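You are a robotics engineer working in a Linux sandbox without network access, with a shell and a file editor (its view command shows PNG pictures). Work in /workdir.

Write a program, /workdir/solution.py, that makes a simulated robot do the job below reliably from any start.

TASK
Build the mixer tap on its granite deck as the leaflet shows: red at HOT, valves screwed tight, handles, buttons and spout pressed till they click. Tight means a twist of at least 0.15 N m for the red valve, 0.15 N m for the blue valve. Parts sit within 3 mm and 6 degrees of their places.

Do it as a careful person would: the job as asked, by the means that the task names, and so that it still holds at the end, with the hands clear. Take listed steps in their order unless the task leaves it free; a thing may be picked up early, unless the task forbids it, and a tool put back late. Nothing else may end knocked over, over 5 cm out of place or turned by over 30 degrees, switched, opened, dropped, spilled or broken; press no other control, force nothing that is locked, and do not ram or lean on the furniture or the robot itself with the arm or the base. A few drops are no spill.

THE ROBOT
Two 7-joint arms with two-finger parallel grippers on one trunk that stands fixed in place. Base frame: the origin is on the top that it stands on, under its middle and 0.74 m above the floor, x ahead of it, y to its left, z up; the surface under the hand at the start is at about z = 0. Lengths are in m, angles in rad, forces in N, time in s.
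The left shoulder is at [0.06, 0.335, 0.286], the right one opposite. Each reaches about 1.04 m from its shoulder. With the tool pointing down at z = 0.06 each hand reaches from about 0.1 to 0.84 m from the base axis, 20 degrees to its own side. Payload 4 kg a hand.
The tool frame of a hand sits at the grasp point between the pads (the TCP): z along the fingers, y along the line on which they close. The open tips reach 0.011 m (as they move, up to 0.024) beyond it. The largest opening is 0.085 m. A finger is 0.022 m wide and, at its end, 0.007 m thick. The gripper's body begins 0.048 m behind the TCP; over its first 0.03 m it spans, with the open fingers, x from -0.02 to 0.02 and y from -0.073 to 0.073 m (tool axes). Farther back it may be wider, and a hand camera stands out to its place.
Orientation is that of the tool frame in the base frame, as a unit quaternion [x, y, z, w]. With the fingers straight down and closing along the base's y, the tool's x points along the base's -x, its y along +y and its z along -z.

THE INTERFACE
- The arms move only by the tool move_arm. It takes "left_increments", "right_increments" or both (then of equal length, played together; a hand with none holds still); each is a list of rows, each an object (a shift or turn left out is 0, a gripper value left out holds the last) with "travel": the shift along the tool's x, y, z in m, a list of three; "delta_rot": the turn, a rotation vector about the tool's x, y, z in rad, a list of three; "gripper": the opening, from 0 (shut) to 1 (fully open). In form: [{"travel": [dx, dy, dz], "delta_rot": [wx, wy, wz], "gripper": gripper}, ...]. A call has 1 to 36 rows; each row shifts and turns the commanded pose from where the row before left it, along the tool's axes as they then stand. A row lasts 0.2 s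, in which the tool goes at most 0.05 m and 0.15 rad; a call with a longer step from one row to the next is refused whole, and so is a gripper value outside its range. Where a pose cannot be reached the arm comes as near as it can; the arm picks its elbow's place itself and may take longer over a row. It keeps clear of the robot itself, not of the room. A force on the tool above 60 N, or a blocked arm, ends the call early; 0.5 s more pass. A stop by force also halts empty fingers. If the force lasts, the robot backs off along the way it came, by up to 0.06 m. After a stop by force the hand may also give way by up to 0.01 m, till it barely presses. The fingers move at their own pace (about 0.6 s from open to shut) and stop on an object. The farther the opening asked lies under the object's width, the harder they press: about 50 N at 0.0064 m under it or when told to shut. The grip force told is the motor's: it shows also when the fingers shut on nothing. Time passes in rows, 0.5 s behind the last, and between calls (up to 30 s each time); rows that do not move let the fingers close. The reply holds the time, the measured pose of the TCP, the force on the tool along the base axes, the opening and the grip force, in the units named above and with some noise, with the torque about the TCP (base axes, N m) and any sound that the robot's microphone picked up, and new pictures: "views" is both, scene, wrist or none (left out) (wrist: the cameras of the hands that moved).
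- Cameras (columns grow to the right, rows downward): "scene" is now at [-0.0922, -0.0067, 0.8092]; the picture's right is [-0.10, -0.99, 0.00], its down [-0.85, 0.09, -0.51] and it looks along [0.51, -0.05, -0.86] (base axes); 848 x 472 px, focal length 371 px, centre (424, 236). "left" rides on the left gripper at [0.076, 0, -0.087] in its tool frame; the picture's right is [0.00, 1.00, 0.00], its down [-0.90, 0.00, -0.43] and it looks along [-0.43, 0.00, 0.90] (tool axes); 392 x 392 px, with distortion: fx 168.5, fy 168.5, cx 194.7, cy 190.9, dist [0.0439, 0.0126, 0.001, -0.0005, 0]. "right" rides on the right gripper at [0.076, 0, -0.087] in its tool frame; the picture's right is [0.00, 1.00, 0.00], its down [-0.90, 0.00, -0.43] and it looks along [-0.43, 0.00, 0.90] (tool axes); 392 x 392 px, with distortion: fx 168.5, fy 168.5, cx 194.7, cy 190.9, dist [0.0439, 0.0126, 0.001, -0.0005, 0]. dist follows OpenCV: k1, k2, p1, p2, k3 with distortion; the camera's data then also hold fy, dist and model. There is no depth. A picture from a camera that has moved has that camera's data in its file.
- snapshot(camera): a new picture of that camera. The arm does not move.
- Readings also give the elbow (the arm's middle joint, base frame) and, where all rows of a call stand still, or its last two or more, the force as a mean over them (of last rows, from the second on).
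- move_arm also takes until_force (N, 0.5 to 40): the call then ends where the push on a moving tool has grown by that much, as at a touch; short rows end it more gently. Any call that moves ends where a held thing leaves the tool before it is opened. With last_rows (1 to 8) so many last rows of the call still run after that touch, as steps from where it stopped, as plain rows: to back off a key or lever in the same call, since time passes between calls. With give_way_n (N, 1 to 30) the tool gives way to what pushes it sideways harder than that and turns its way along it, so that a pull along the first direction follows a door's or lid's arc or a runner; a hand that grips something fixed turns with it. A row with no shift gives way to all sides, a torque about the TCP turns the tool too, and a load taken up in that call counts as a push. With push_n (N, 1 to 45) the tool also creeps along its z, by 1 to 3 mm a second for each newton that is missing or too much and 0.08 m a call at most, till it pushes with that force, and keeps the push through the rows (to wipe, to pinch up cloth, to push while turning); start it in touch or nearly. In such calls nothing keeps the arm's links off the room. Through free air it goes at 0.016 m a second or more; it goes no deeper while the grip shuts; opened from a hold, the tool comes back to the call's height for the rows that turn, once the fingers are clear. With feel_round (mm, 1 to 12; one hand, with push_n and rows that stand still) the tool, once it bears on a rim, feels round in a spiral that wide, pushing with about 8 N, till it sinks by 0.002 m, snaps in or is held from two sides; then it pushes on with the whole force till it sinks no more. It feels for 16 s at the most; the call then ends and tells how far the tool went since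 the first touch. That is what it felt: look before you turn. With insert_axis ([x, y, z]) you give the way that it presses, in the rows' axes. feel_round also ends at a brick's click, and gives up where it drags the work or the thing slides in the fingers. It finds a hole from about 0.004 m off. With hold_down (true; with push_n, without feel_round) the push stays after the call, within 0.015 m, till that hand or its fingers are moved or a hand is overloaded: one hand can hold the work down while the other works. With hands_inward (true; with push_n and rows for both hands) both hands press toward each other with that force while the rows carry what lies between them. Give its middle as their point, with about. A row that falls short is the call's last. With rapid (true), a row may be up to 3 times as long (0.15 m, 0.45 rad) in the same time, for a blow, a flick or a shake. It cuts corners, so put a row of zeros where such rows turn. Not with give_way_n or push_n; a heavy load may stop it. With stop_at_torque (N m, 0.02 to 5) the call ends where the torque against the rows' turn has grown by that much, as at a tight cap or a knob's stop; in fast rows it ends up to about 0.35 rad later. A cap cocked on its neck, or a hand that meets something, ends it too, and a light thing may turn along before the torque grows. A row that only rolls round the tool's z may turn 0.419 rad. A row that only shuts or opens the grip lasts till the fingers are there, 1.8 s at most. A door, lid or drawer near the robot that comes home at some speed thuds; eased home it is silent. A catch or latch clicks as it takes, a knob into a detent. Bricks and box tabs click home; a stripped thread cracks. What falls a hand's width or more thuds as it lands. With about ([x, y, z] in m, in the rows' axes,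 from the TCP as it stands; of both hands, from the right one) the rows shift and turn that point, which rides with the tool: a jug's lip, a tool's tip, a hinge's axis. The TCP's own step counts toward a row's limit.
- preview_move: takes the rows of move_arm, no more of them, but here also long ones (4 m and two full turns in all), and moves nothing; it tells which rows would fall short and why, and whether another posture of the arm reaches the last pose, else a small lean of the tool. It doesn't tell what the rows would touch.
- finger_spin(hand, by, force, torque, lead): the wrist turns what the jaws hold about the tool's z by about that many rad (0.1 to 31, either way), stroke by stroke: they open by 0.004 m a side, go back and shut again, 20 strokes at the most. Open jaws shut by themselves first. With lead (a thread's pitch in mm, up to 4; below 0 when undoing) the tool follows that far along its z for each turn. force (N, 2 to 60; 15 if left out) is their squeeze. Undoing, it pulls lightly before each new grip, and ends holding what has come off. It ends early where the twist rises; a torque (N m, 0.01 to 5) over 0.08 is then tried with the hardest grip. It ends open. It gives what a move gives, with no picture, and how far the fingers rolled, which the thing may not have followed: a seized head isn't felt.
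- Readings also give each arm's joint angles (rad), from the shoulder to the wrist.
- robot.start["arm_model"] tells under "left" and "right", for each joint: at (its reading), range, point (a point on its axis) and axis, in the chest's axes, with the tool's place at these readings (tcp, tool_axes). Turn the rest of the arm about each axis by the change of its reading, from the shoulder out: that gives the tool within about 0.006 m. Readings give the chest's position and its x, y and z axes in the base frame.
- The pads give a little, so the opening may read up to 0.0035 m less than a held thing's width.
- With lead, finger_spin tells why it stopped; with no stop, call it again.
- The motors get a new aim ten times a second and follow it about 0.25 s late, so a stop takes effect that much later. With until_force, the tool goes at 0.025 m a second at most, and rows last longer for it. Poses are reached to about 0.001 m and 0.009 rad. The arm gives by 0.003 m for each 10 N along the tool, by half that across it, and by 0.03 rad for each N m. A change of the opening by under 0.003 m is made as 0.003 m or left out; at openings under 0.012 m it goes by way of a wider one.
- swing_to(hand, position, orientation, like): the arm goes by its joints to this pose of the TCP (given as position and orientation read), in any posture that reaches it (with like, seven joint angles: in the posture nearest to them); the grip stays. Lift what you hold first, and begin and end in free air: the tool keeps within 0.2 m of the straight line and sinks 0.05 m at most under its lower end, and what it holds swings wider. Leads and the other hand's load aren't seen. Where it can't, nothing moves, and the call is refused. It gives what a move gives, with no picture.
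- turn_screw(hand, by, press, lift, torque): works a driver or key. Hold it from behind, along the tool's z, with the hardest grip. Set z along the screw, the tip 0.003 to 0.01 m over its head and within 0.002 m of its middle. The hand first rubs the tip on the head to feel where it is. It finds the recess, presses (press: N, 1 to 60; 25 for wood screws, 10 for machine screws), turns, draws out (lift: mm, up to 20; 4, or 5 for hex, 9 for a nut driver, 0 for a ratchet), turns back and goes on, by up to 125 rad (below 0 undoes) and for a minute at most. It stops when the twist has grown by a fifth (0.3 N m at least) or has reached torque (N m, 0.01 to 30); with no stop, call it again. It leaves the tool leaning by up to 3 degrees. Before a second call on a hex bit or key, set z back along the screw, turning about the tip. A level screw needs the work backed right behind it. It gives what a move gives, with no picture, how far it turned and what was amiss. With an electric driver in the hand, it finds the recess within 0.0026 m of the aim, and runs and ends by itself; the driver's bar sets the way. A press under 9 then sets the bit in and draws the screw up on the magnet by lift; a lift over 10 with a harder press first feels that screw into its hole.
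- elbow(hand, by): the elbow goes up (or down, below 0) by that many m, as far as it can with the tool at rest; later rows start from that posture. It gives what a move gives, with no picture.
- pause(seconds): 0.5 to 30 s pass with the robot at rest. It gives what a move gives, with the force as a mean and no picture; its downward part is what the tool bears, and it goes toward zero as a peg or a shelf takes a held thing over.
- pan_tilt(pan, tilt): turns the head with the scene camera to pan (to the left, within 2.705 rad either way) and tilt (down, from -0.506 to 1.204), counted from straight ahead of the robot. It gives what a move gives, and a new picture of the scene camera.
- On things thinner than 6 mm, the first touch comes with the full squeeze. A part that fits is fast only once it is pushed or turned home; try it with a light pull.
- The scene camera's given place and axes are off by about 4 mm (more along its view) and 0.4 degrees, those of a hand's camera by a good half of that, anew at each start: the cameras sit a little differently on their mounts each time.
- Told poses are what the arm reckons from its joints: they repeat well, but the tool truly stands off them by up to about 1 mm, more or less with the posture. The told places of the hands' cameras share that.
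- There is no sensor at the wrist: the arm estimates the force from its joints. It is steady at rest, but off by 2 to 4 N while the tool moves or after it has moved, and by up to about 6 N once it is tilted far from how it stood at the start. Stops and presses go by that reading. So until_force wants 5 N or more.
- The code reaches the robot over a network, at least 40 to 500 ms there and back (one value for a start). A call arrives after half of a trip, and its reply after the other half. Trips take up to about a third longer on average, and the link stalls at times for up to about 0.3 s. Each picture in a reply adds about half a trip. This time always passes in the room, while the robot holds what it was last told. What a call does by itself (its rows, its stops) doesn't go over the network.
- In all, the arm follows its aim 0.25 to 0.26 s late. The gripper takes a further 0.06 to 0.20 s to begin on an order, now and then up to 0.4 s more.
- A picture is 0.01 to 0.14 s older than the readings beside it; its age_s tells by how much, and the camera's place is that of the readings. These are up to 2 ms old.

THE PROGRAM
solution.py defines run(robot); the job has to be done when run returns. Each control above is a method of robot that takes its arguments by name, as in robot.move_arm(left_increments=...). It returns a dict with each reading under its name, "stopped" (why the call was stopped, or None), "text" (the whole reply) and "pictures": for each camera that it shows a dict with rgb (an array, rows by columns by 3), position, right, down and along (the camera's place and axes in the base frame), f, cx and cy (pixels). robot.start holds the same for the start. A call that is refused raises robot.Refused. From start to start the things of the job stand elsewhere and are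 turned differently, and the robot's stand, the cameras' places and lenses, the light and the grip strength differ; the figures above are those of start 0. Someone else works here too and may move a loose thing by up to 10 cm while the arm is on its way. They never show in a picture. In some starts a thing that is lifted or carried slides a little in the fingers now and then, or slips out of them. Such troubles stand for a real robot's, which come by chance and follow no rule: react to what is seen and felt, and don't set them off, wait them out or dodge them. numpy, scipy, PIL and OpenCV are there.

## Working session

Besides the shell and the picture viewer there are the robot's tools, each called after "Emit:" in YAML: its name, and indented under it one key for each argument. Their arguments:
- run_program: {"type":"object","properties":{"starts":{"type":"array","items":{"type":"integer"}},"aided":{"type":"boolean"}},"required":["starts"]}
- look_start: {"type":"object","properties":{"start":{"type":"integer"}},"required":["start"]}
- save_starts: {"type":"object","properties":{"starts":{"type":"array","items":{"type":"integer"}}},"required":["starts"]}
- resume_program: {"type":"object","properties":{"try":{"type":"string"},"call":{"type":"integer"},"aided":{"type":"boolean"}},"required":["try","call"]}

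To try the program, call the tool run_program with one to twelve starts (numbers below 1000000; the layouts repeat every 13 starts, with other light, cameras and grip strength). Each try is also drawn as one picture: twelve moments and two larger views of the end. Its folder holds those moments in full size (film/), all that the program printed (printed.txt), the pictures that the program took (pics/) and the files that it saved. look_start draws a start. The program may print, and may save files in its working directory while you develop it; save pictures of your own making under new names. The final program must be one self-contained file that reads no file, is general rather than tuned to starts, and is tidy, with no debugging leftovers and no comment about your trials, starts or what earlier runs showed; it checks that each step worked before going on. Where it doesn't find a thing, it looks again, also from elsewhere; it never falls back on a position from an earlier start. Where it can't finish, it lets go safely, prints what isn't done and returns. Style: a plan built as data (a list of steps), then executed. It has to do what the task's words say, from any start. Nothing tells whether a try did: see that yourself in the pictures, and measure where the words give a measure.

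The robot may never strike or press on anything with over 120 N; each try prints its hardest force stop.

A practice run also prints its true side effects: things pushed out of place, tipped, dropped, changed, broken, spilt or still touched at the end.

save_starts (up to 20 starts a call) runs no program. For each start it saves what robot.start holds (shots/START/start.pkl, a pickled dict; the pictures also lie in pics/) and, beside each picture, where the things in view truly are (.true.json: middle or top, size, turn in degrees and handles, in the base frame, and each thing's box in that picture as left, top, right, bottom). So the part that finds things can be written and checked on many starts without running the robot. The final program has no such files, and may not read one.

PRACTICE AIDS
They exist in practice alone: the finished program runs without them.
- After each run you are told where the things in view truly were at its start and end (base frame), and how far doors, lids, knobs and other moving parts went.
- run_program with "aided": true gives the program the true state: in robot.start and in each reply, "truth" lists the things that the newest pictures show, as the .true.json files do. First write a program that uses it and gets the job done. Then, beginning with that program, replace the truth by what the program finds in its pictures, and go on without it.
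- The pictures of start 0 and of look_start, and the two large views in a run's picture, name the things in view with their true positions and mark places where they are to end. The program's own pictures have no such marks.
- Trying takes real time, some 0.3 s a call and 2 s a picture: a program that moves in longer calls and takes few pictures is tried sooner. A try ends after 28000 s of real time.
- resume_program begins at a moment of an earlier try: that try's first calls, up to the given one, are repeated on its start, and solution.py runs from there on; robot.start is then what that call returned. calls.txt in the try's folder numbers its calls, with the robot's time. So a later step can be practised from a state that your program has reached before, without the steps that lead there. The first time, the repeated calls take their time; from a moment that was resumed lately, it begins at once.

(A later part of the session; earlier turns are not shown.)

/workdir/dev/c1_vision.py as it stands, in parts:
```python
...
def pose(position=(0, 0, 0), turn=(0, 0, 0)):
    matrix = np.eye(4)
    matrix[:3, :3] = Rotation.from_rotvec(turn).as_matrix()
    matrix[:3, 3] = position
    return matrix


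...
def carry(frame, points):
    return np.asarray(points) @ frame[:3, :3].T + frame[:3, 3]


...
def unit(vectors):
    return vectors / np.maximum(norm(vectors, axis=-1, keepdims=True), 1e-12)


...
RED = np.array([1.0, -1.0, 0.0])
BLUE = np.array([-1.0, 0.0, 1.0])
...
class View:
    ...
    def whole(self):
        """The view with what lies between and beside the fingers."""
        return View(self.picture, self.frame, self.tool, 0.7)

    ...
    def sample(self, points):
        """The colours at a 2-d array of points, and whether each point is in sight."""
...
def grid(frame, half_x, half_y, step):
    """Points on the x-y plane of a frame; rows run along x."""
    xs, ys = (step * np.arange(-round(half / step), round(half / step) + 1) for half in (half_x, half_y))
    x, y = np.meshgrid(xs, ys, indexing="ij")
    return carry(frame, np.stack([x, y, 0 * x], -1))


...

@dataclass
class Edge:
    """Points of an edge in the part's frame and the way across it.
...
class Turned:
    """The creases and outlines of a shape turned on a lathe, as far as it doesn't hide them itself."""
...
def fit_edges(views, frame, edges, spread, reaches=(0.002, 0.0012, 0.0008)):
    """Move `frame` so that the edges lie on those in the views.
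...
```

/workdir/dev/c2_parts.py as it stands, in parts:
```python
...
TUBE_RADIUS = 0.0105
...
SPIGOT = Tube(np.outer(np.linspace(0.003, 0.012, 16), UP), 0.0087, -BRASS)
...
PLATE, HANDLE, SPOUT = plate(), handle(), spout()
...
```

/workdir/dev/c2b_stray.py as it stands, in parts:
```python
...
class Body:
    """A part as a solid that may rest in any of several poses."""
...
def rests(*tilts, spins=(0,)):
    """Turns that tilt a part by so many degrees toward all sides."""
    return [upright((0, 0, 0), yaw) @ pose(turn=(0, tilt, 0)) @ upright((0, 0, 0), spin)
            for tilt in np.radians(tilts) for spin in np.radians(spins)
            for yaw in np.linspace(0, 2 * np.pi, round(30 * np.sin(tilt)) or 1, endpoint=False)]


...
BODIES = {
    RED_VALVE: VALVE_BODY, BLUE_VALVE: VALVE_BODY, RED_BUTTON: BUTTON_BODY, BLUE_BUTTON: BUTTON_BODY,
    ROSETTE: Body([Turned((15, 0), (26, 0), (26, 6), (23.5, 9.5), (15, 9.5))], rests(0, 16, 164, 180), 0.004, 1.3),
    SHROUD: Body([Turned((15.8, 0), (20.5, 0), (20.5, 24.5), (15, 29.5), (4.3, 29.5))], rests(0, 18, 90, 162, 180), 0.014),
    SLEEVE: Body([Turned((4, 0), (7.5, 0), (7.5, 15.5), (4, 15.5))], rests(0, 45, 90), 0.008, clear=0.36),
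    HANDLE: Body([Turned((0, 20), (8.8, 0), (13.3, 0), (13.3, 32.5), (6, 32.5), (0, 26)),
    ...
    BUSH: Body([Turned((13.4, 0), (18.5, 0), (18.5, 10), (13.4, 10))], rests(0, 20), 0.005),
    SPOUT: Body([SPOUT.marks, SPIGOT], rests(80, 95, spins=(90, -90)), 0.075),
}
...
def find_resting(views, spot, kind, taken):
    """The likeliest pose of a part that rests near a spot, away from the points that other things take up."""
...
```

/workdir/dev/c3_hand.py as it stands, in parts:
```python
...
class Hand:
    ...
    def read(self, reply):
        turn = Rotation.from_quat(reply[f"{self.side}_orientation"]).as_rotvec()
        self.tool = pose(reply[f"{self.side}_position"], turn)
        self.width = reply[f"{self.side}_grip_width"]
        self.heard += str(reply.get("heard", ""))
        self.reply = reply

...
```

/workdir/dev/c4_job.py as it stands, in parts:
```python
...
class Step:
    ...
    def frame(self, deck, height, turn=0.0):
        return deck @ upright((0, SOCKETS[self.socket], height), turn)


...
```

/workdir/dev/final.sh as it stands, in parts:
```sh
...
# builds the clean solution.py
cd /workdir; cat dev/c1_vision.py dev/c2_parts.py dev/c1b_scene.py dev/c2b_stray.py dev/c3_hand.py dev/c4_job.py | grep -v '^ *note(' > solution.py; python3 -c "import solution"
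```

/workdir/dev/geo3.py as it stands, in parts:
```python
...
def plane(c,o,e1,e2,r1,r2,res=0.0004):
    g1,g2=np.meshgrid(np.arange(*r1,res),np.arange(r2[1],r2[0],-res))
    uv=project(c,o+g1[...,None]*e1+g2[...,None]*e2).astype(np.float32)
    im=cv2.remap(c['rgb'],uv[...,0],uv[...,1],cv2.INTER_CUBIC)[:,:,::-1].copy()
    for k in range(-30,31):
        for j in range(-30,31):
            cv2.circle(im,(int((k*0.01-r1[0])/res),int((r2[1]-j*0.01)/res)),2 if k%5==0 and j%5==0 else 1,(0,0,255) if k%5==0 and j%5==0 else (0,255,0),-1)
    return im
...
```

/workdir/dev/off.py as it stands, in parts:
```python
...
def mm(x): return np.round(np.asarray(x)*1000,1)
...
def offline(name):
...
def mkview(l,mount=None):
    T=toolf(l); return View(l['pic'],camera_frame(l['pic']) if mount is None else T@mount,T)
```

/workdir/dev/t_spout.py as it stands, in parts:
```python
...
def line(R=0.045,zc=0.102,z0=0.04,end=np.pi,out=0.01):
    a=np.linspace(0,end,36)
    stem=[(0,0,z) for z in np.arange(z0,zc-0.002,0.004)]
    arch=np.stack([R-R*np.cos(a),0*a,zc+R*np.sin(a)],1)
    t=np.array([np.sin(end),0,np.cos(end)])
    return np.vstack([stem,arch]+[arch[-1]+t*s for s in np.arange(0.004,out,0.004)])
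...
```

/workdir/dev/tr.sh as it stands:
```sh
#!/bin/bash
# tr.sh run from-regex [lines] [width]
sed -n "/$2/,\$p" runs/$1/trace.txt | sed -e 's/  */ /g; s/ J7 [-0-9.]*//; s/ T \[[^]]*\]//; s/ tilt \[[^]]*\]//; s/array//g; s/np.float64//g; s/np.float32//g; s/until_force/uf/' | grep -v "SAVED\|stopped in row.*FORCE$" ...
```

```bash
cd /workdir; dev/tr.sh 028_start39 "===== red button" 46 170; echo; dev/tr.sh 028_start43 "===== red button" 22 170;  echo; dev/tr.sh 028_start44 "===== spout" 24 170
```

```text
===== red button (hot)
plan right cost 0.15 lean 0.0 0.0 to tilt 0 [ 488.1 -209.1 149.7] room 26.3
254 563.7 R 7 [243.7 132.9 156.3] yaw -108.2 F [-0.2, -0.7, 0.2] w 0.0529 0.0 pic61 
A [ 1.8 -1.5 0. ] r[ 0. 0. -0.] 0.5
255 565.3 R 5 [38.0] [235.6 199. 61.1] yaw -108.2 F [-1.0, -0.5, -0.7] w 0.0375 0.1 pic62 
B [0.5 2.1 0. ] r[-0. 0. -0.] 0.5 AB [ 0.3 1.1 -0.1] r[ 0. 0. -0.] 0.36
truth TRUE [-0.9 0.3 -0.8] yaw 1 tilt 0
256 566.5 R 3 {'uf': 10} [234.6 199.2 48.7] yaw -108.2 F [-1.1, -0.8, -0.3] w 0.0375 0.1 
257 567.2 R 1 [235.7 199.4 44.4] yaw -108.2 F [-1.3, 0.3, -1.2] w 0.0375 0.1 
258 568.4 R 1 [0.0] [235.1 199.7 44.3] yaw -107.7 F [-2.7, 0.8, -1.0] w 0.0216 35.9 
259 569.3 R 2 [235.8 199.1 75.2] yaw -107.7 F [0.0, 0.1, -0.4] w 0.0216 9.7 
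260 573.3 R 19 [ 487.6 -210.1 205.2] yaw 154.2 F [-0.6, -0.8, -1.7] w 0.0 29.3 pic63 
 >> heard: thud | stopped in row 18 (right hand): the held thing left the tool
261 574.3 R 1 [38.0] [ 487.4 -209.7 205.2] yaw 154.2 F [-0.9, -0.9, -1.6] w 0.038 0.1 
262 575.8 R 5 [ 487.7 -210.5 255.3] yaw 154.2 F [-0.1, 0.0, -0.9] w 0.038 0.1 pic64 
deck [-0.2 0.2 -0.1] r[ 0. -0. 1.3]
seen 0.21
SETBACK it slipped out of the fingers
264 579.1 R 12 [85.0] [ 484.4 -230.4 142.6] yaw 81.7 F [-1.0, -2.0, -0.3] w 0.0851 0.0 pic65 
266 581.9 R 11 [85.0] [ 504.9 -218.4 142.1] yaw 156.1 F [-1.0, -1.2, 0.0] w 0.0851 0.0 pic66 
268 585.0 R 12 [85.0] [ 499. -193.4 142.6] yaw -123.8 F [-0.5, -0.7, -1.1] w 0.0851 0.1 pic67 
270 587.8 R 11 [85.0] [ 474.2 -195.1 142.8] yaw -49.2 F [0.3, -1.5, 0.0] w 0.0851 0.1 pic68 
study [ 487.4 -210. 72.7] 4 ((0.4), 0, ([ 480.6, -172.7, 88.2]), 'TRUE [-0.6 -1.3 3.8] yaw -32 tilt 42')
plan right cost 0.94 lean 0.0 0.0 to tilt 0 [ 487.9 -209. 149.7] room 0.0
273 592.5 R 8 [ 510.6 -232.3 183.3] yaw -90.2 F [-2.2, 1.1, -0.8] w 0.0851 0.0 pic69 
A [0.2 0.3 0. ] r[-0. 0. 0.] 0.5
274 593.9 R 4 [38.0] [ 480.4 -171.6 186. ] yaw -90.0 F [0.4, -0.3, 1.4] w 0.0384 0.0 
275 596.6 R 11 {'uf': 12} [ 481.2 -172. 134.5] yaw -90.0 F [-1.1, 0.8, 0.3] w 0.0384 0.0 
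276 597.4 R 1 [38.0] [ 481.2 -172. 134.5] yaw -90.0 F [-1.1, 1.2, 0.5] w 0.0384 0.1 pic70 
B [ 0.6 1.5 -0. ] r[-0. 0. -0.] 0.33 AB [ 0.2 0.9 -0.1] r[0. 0. 0.] 0.42
truth TRUE [-1.1 -2.5 1.3] yaw -32 tilt 42
277 598.6 R 3 {'uf': 10} [ 481.1 -171.4 120.1] yaw -90.0 F [-1.2, 0.4, -0.4] w 0.0384 0.1 
278 599.3 R 1 [ 481.3 -172.4 116.5] yaw -90.0 F [0.1, 0.6, 0.3] w 0.0384 0.1 
279 600.3 R 1 [0.0] [ 480.1 -171.8 116.6] yaw -90.1 F [-2.5, 0.1, 0.2] w 0.0221 36.1 
280 601.2 R 2 [ 480.5 -171.8 146.2] yaw -90.1 F [0.5, -0.9, -1.6] w 0.0221 36.3 
281 605.8 R 20 [ 487.7 -208.5 200.4] yaw 154.6 F [-1.3, 0.5, 0.0] w 0.0221 35.6 pic71 
deck [ 0.2 -0.2 -0.2] r[-0. -0. 1.2]
282 606.9 R 2 [ 486.9 -208.7 192.3] yaw 154.6 F [-1.1, 0.6, 0.2] w 0.0221 35.9 
283 607.6 R 1 [ 488.1 -208.6 192.5] yaw 154.6 F [-1.1, 0.3, 0.1] w 0.0221 35.9 
284 608.9 R 4 {'uf': 6} [ 488.1 -208.1 189.2] yaw 154.6 F [-1.3, -0.1, 0.3] w 0.0221 35.8 
foot 82.7
285 626.0 R 3 {'push_n': 10, 'feel_round': 5} [ 487.6 -206.5 189.4] yaw 154.3 F [2.1, -5.5, 8.1] w 0.0221 35.9 
 >> the right tool went since the first touch: [-0.0011, 0.0015, 0.0008]
felt 82.9
286 626.8 R 1 [ 484.5 -202.9 196. ] yaw 154.8 F [-0.1, -0.9, -0.8] w 0.0221 35.9 
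287 628.1 R 4 [ 487.5 -209. 200.4] yaw 154.9 F [0.7, -0.8, 1.7] w 0.0216 35.5 pic72 

===== red button (hot)
plan right cost 0.13 lean 0.0 -0.0 to tilt 0 [ 495.4 -160.6 150. ] room 25.9
279 755.8 R 11 [265. 115.5 158.2] yaw -105.0 F [0.4, -0.9, -1.0] w 0.0528 0.3 pic71 
A [-1.9 0.6 0. ] r[ 0. -0. 0.] 0.54
280 758.2 R 5 [38.0] [249. 180.5 63.2] yaw -105.1 F [0.8, -1.5, 0.0] w 0.0376 0.2 pic72 
B [ 0.8 -1.1 0. ] r[ 0. 0. -0.] 0.46 AB [ 0.3 0.1 -0. ] r[ 0. 0. -0.] 0.5
truth TRUE [ 0.2 -1.7 -0.8] yaw 0 tilt 0
281 760.1 R 3 {'uf': 10} [250.1 181.7 48.4] yaw -105.1 F [0.3, -0.5, 0.4] w 0.0376 0.0 
282 761.4 R 1 [248.9 180.4 44.6] yaw -105.0 F [0.5, -0.9, 0.4] w 0.0376 0.1 
283 763.0 R 1 [0.0] [249.7 180.9 44.7] yaw -105.1 F [-0.1, -0.3, 0.7] w 0.0217 38.3 
284 764.4 R 2 [249.8 180.9 75.3] yaw -105.1 F [0.9, -0.2, -0.6] w 0.0217 38.7 
285 769.3 R 22 [ 487.4 -149.1 210.2] yaw 141.5 F [-0.6, -0.1, 0.7] w 0.0 31.5 pic73 
 >> heard: thud | stopped in row 20 (right hand): the held thing left the tool
286 771.1 R 1 [38.0] [ 487.4 -149.2 210.1] yaw 141.5 F [-0.4, 0.4, 0.4] w 0.038 0.1 
287 773.1 R 5 [ 487.1 -149.5 260.2] yaw 141.5 F [0.4, -0.7, -0.8] w 0.038 0.1 pic74 
deck [-0.2 0. -0.1] r[-0. 0. -0.5]
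seen 0.19
SETBACK it slipped out of the fingers
289 776.6 R 8 [85.0] [ 488. -170. 179.3] yaw 88.9 F [2.4, -0.7, -1.4] w 0.0851 0.1 pic75 
291 780.4 R 11 [85.0] [ 507.2 -155.4 179.9] yaw 163.4 F [-1.1, -0.5, 0.2] w 0.0851 0.0 pic76 
293 784.4 R 11 [85.0] [ 496.8 -130.7 179.3] yaw -116.5 F [0.0, -0.7, -0.5] w 0.0851 0.1 pic77 
295 788.7 R 13 [85.0] [ 472.9 -136.3 142.4] yaw -42.3 F [1.0, -0.1, 0.6] w 0.0851 0.0 pic78 

===== spout (middle)
plan left cost 0.45 lean -0.05 0.0 to tilt 0 [476.6 99.8 103.7] room 98.8
342 783.1 L 12 [85.0] [372.1 452.1 189.7] yaw 89.5 F [1.6, -0.8, 0.8] w 0.0849 0.0 pic87 
344 789.3 L 25 [85.0] [371.1 440.4 189.3] yaw -90.6 F [0.1, -0.7, -0.3] w 0.0849 0.1 pic88 
A [-0.1 0.4 0.5] r[ 1.6 -0.2 -0.2] 0.65
345 792.9 L 13 [37.0] [332. 445.7 206.6] yaw 179.8 F [0.5, 1.5, -0.5] w 0.0373 0.2 pic89 
B [ 0.2 0.8 -0.4] r[ 0.2 0. -0.2] 0.56 AB [-0. -0. -0.3] r[ 0.6 -0.6 8.1] 0.47
truth 
346 796.8 L 15 {'uf': 10} [331.4 446.2 135.8] yaw 179.9 F [0.6, 0.3, 2.2] w 0.0373 0.2 
347 797.8 L 1 [331.1 446.1 132.8] yaw 179.9 F [0.1, -1.6, 1.9] w 0.0373 0.0 
348 799.2 L 1 [0.0] [331.2 446.2 133. ] yaw -179.6 F [0.2, -1.7, 2.0] w 0.0207 35.6 
349 800.5 L 2 [332.1 445.9 162.5] yaw -179.7 F [-0.5, -0.6, 1.8] w 0.0 26.9 
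 >> stopped in row 2 (left hand): the held thing left the tool
SETBACK it slipped in the fingers
350 802.1 L 1 [85.0] [331.9 445.8 162.2] yaw -179.7 F [-0.5, -0.7, 1.8] w 0.0851 0.0 
351 804.3 L 7 [332.1 446.2 247.2] yaw -179.7 F [0.3, 0.0, 1.4] w 0.0851 0.0 pic90 
353 808.1 L 13 [85.0] [451.5 502.6 199.9] yaw 96.9 F [-0.4, -0.6, 0.4] w 0.0851 0.1 pic91 
355 810.3 L 5 [85.0] [333.9 559.3 200.2] yaw 96.6 F [0.9, -0.4, 0.1] w 0.0851 0.1 pic92 
357 812.3 L 4 [85.0] [294.2 473.9 199.9] yaw 96.6 F [0.6, 0.3, -1.9] w 0.0851 0.1 pic93 
spots [367.7 446.5 0. ] [] [([431.9, 541.7, 0. ]), ([372.9, 555.8, 0. ]), ([323.8, 562.1, 0. ]), ([454.7, 502.1, 0. ])]
359 832.6 L 5 [85.0] [434.4 522.3 99.4] yaw 95.9 F [0.9, 0.0, 0.9] w 0.0851 0.1 pic94 
361 836.0 L 11 [85.0] [451.3 538.3 99.8] yaw 170.1 F [0.1, -0.2, -0.5] w 0.0851 0.1 pic95 
363 839.6 L 12 [85.0] [438.3 560.9 99.9] yaw -109.7 F [0.9, -1.0, 1.6] w 0.0851 0.1 pic96 
365 843.0 L 11 [85.0] [415.4 553.2 100.2] yaw -34.9 F [-0.4, 0.0, 0.9] w 0.0851 0.1 pic97 
```

```bash
cd /workdir; cat dev/show.py | head -20; python3 dev/show.py runs/028_start39/log.pkl v/b39.png 64,65,66,67,68,70 0,0,392,300 1 6; python3 dev/show.py runs/028_start43/log.pkl v/b43.png 74,75,76,77,78,79 0,0,392,300 1 6; python3 dev/show.py runs/028_start44/log.pkl v/b44.png 89,90,91,92,93,94 0,0,392,300 1 6; python3 -c "
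from PIL import Image
ims=[Image.open(f'v/b{n}.png') for n in (39,43,44)]
w=ims[0].width//2;h=ims[0].height
o=Image.new('RGB',(w,h*4))
for i,im in enumerate(ims[:2]):
    o.paste(im.crop((0,0,w,h)),(0,2*i*h)); o.paste(im.crop((w,0,2*w,h)),(0,(2*i+1)*h))
o.save('v/b3943.png'); print(o.size)"; python3 - <<'EOF'
import pickle
L=pickle.load(open('/workdir/runs/028_start43/log.pkl','rb'))
for i in (74,75,80,90):
    print([(t['centre'],t['tilt']) for t in L[i]['read']['truth'] if t['name']=='red button'])
EOF
```

```text
import sys,pickle,cv2,numpy as np
# show.py log.pkl out idx,idx.. [x0,y0,x1,y1] scale cols gamma
L=pickle.load(open(sys.argv[1],'rb'))
idx=[int(i) for i in sys.argv[3].split(',')] if sys.argv[3]!='all' else range(len(L))
x0,y0,x1,y1=[int(i) for i in sys.argv[4].split(',')]
k=float(sys.argv[5]); cols=int(sys.argv[6]); gam=float(sys.argv[7]) if len(sys.argv)>7 else 0.8
ims=[]
for i in idx:
    im=L[i]['pic']['rgb'][y0:y1,x0:x1,::-1]
    im=(255*(im/255.)**gam).astype(np.uint8)
    im=cv2.resize(im,None,fx=k,fy=k,interpolation=cv2.INTER_CUBIC)
    cv2.putText(im,f"{i} {L[i]['tag']}",(5,18),0,0.55,(0,255,255),1)
    ims.append(im)
while len(ims)%cols: ims.append(ims[0]*0)
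cv2.imwrite(sys.argv[2],np.vstack([np.hstack(ims[i:i+cols]) for i in range(0,len(ims),cols)]))
(1176, 1200)
[([0.402, -0.025, 0.009], 42)]
[([0.401, -0.025, 0.009], 42)]
[([0.401, -0.025, 0.009], 42)]
[([0.401, -0.025, 0.009], 42)]
```

View /workdir/v/b3943.png

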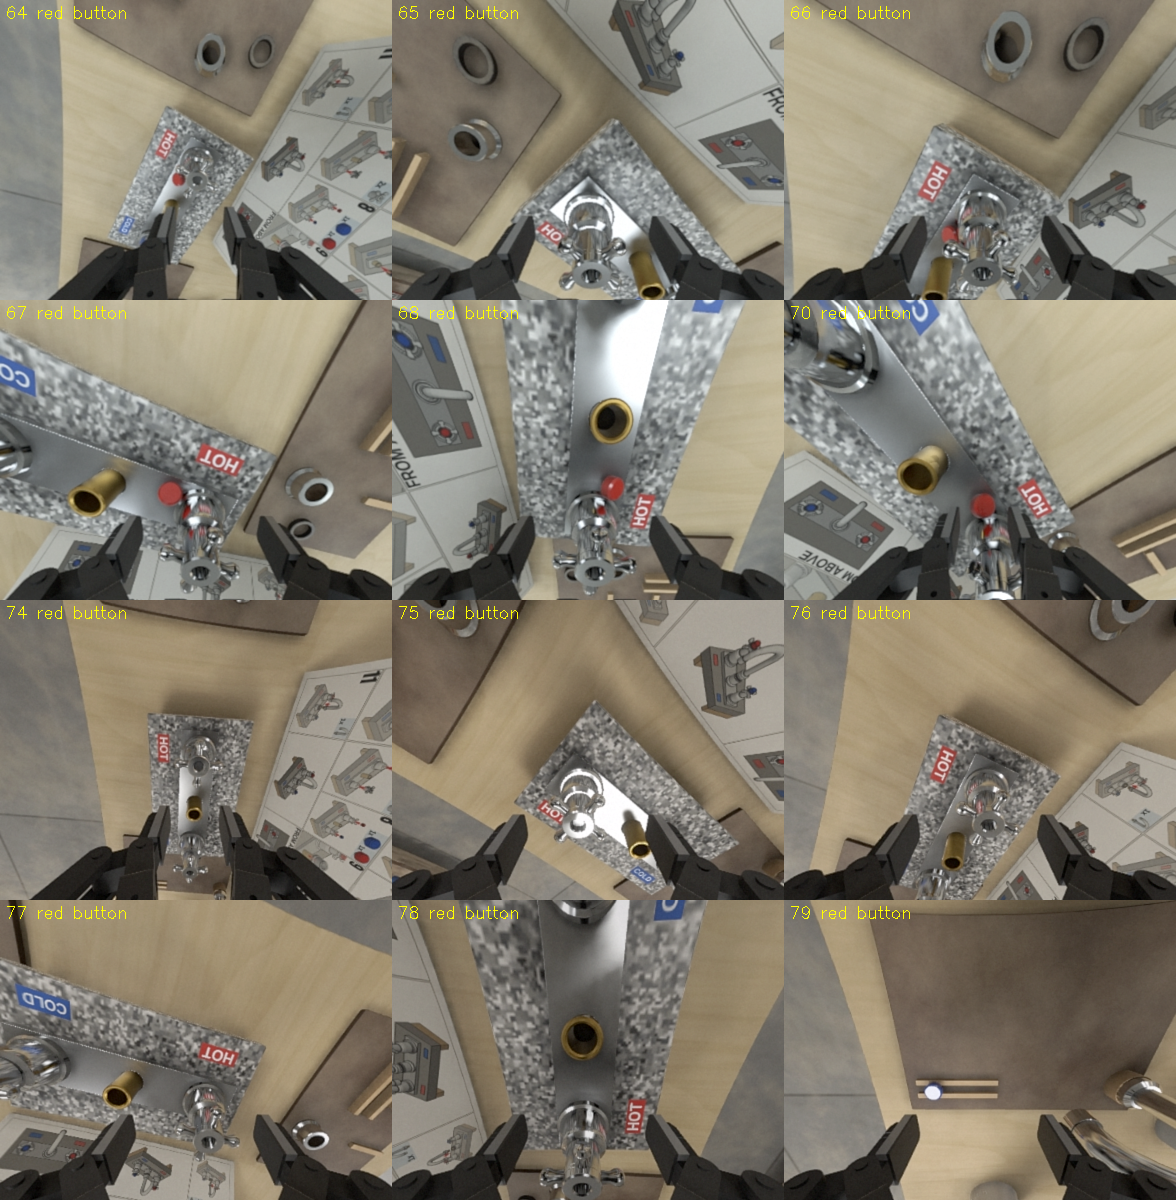

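```bash
cd /workdir; for f in runs/0{1[5-9],2[0-4],28}*/trace.txt; do awk -v F=$f '/^=====/{h=$2" "$3} /\[0.0\]/{t0=$2} /^[0-9]+ /{t=$2; line=$0} /held thing left/{match($0,/row [0-9]+/); split(line,a," "); printf "%s %s dt=%.1f %s of %s %s\n", substr(F,6,12), h, t-t0, substr($0,RSTART,RLENGTH), a[4], ($0~/thud/?"thud":"")}' $f; done | head -40; for d in runs/028*; do echo -n "$(( $(stat -c %Y $d/log.pkl) - $(stat -c %W $d/trace.txt) ))s "; done; grep -h "^watch\|no watch" runs/028*/trace.txt | cut -c1-150
```

```text
015_start1/t spout (middle) dt=50.9 row 7 of 7 
015_start2/t cover plate dt=17.5 row 4 of 5 
020_start0/t collar (middle) dt=3.1 row 8 of 13 thud
020_start9/t cover plate dt=2.5 row 4 of 18 
020_start9/t rosette (cold) dt=2.7 row 5 of 16 thud
022_start2/t shroud (hot) dt=2.7 row 4 of 17 
023_start9/t red valve dt=0.9 row 2 of 2 
024_start23/ rosette (cold) dt=2.7 row 5 of 14 thud
024_start24/ cover plate dt=1.9 row 1 of 1 
024_start24/ rosette (hot) dt=1.4 row 2 of 2 
028_start39/ red button dt=4.9 row 18 of 19 thud
028_start40/ blue valve dt=2.6 row 6 of 15 thud
028_start43/ red button dt=6.3 row 20 of 22 thud
028_start44/ spout (middle) dt=1.3 row 2 of 2 
1230s 1254s 1214s 1133s 3318s 1213s 1245s 603s watch 0.85 0.15 [-0.8 -0.8 -0.8] r[0.  0.  2.7] [1.5 0.  2. ] 
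watch 1.25 0.45 [-0.2 -0.4 -0.5] r[0. 0. 1.] [0.4 0.  0. ] 
watch 1.25 0.15 [-0.  -0.6 -0.7] r[-0.  0. -3.] [1.1 0.  3. ] 
watch 1.25 0 [-0.4  0.4  0.9] r[ 0.  -0.  -2.4] [ 0.6 -0.   1. ] 
```

```bash
cd /workdir; python3 dev/show.py runs/028_start44/log.pkl v/b44b.png 91,93,94,95,96,97 0,0,392,300 1 3; dev/tr.sh 028_start44 "^365 " 4 200
```

```text
365 843.0 L 11 [85.0] [415.4 553.2 100.2] yaw -34.9 F [-0.4, 0.0, 0.9] w 0.0851 0.1 pic97 
study [431.9 541.7 0. ] 4 ((0.41), 95, ([386.1, 515.9, 6.3]), '')
SETBACK no hand can carry the spout
SETBACK no hand can carry the spout
```

View /workdir/v/b44b.png

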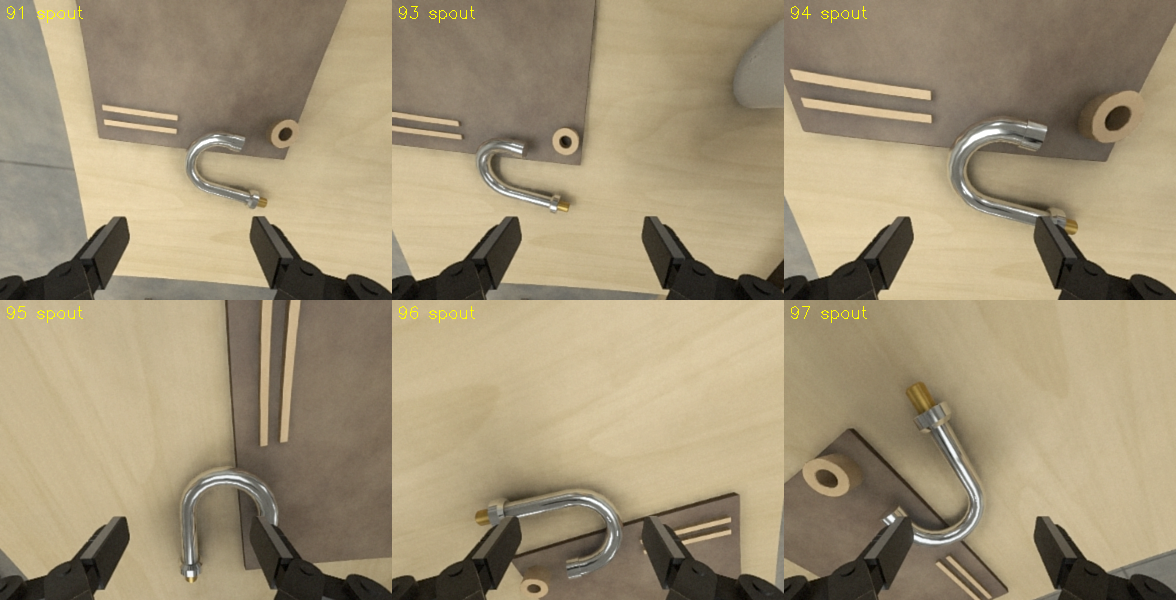

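```bash
cd /workdir; for d in runs/028*; do echo "$d $(date -d @$(stat -c %W $d/trace.txt) +%T) $(date -d @$(stat -c %Y $d/log.pkl) +%T)"; done; ls state | grep 028_start44 | sort -t_ -k3 -n | tail -4; python3 - <<'EOF'
import pickle
L=pickle.load(open('/workdir/runs/028_start44/log.pkl','rb'))
for i in (88,94): print([t for t in L[i]['read']['truth'] if 'spout' in t['name'] and 'swan' in t['name']])
EOF
```

```text
runs/028_start39 11:32:55 11:53:25
runs/028_start40 11:32:54 11:53:48
runs/028_start41 11:32:53 11:53:07
runs/028_start42 11:32:33 11:51:26
runs/028_start43 11:32:33 12:27:51
runs/028_start44 11:32:33 11:52:46
runs/028_start50 11:32:55 11:53:40
runs/028_start63 11:32:33 11:42:36
028_start44_325.npy
028_start44_325.pkl
028_start44_339.npy
028_start44_339.pkl
[]
[]
```

```bash
cd /workdir; cat > dev/t_ls.py <<'EOF'
exec(open('/workdir/dev/off.py').read())
job=offline('028_start44_339'); L=pickle.load(open('runs/028_start44/log.pkl','rb'))
mount=job.hands[0].mount
V=[mkview(L[i],mount).whole() for i in range(91,98)]
t=time.time(); p=find_resting(V[3:],np.array([.4319,.5417,0]),SPOUT,np.zeros((1,3))); print(time.time()-t,p.score,mm(p.middle),p.frame[2,:3])
fr=p.frame
for k in range(4):
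    f=fit_edges(V,fr,BODIES[SPOUT].edges,(0.005,)*3+(0.1,)*3,(0.004,0.003,0.002,0.0012)); fr=f.frame
    print(round(f.support,2),mm(carry(fr,SPOUT.middle)),fr[2,:3],'z foot,grip,crest,outlet',mm(carry(fr,[(0,0,0),(0,0,.075),(.045,0,.149),(.09,0,.104)])[:,2]),f.sigma*1000)
ims=[]
for v in (V[2],V[4],V[5],V[6]):
    pts=grid(fr@pose((0.045,0,0.08),(np.pi/2,0,0)),0.075,0.09,0.0005)
    c,s=v.sample(pts); im=np.uint8(np.clip(c,0,255))[...,::-1].transpose(1,0,2)[::-1].copy()
    for z in range(0,161,20): cv2.line(im,(0,340-2*z),(8,340-2*z),(0,0,255))
    for x in (-20,0,20,90): cv2.line(im,(60+2*x,352),(60+2*x,360),(0,0,255))
    ims.append(im)
cv2.imwrite('v/ls44.png',np.hstack(ims))
EOF
python3 dev/t_ls.py
```

```text
14.951832294464111 0.4081372092751896 [386.  516.    6.3] [ 0.01 -1.   -0.09]
0.21 [384.3 516.9   5.9] [ 0.11 -0.98 -0.15] z foot,grip,crest,outlet [13.5  2.5 -3.4  8.1] [0.15 0.37 0.13 3.91 1.77 4.44]
0.2 [384.4 517.3   5.7] [ 0.11 -0.98 -0.15] z foot,grip,crest,outlet [13.5  2.2 -3.9  8. ] [0.16 0.39 0.13 4.14 1.85 4.97]
0.22 [383.8 517.3   4.1] [ 0.07 -0.99 -0.15] z foot,grip,crest,outlet [13.2  2.2 -5.5  4.2] [0.15 0.38 0.13 3.97 1.8  4.83]
0.21 [383.9 517.4   4.3] [ 0.07 -0.99 -0.15] z foot,grip,crest,outlet [13.1  2.2 -5.2  4.7] [0.16 0.39 0.13 3.99 1.86 4.84]
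```

View /workdir/v/ls44.png

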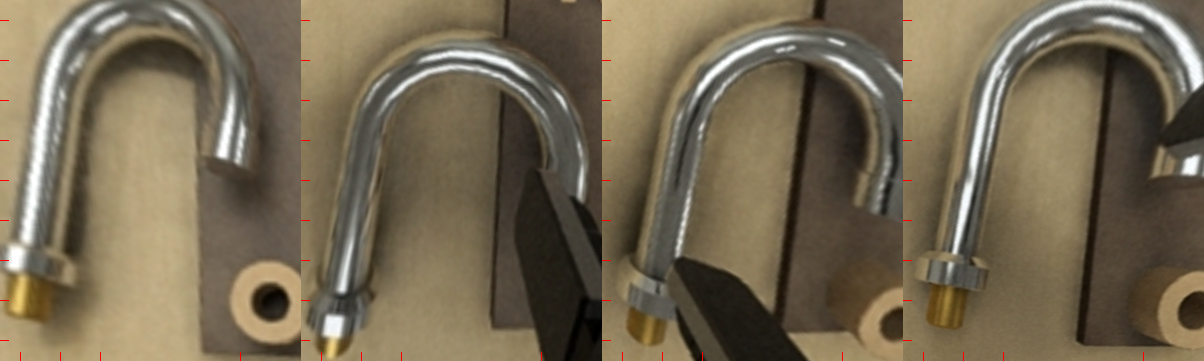

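```bash
cd /workdir; python3 - <<'EOF'
p='dev/c1_vision.py'; s=open(p).read()
def rep(a,b):
    global s
    assert s.count(a)==1, (s.count(a), a)
    s=s.replace(a,b)
rep('''@dataclass
class Balls:''','''class Gleam(Tube):
    """A chrome tube that lies level in its x-z plane. Its flanks mirror the bench, so the band between them is seen."""

    def seen_from(self, eye):
        up = np.sign(eye * (0, 1, 0))
        side = np.cross(unit(np.gradient(self.points, axis=0)), up)
        sight = eye - self.points
        slant = np.arctan2(*(np.sum(sight * way, -1, keepdims=True) for way in (side, up)))
        rims = [np.cos(slant / 2 + turn) * up + np.sin(slant / 2 + turn) * side for turn in (np.pi / 4, -np.pi / 4)]
        across = np.cos(slant) * side - np.sin(slant) * up
        across = np.concatenate([across, -across], -2)
        return np.vstack([self.points] * 2) + self.radius * np.concatenate(rims, -2), across, across


@dataclass
class Balls:''')
open(p,'w').write(s)
p='dev/c2b_stray.py'; s=open(p).read()
rep('''    SPOUT: Body([SPOUT.marks, SPIGOT], rests(80, 95, spins=(90, -90)), 0.075),''','''    SPOUT: Body([Gleam(SPOUT.marks.points[::2], TUBE_RADIUS, RED - BLUE), Turned((0, 0), (8.7, 0), (8.7, 19), (18, 19), (18, 29), (10.5, 29)),
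                 SPIGOT], rests(93, spins=(90, -90)), 0.075),''')
open(p,'w').write(s)
EOF
sed -i 's/RED - BLUE)/BRASS)/' dev/c2b_stray.py; sed -i 's/ls44.png/ls44b.png/' dev/t_ls.py; python3 dev/t_ls.py
```

```text
9.15331506729126 0.35232975206051675 [387.3 515.8  19.4] [ 0.18 -0.98 -0.08]
0.39 [387.3 516.   20. ] [ 0.2  -0.98 -0.08] z foot,grip,crest,outlet [18.9 13.1 16.2 28.6] [0.05 0.1  0.05 2.2  1.07 4.66]
0.4 [387.3 516.   20. ] [ 0.2  -0.98 -0.08] z foot,grip,crest,outlet [18.9 13.1 16.2 28.6] [0.05 0.1  0.05 2.19 1.08 4.65]
0.39 [387.3 516.   20. ] [ 0.2  -0.98 -0.08] z foot,grip,crest,outlet [18.9 13.  16.1 28.6] [0.05 0.1  0.05 2.2  1.07 4.64]
0.4 [387.3 516.   20. ] [ 0.2  -0.98 -0.08] z foot,grip,crest,outlet [18.9 13.  16.1 28.6] [0.05 0.1  0.05 2.21 1.07 4.64]
```

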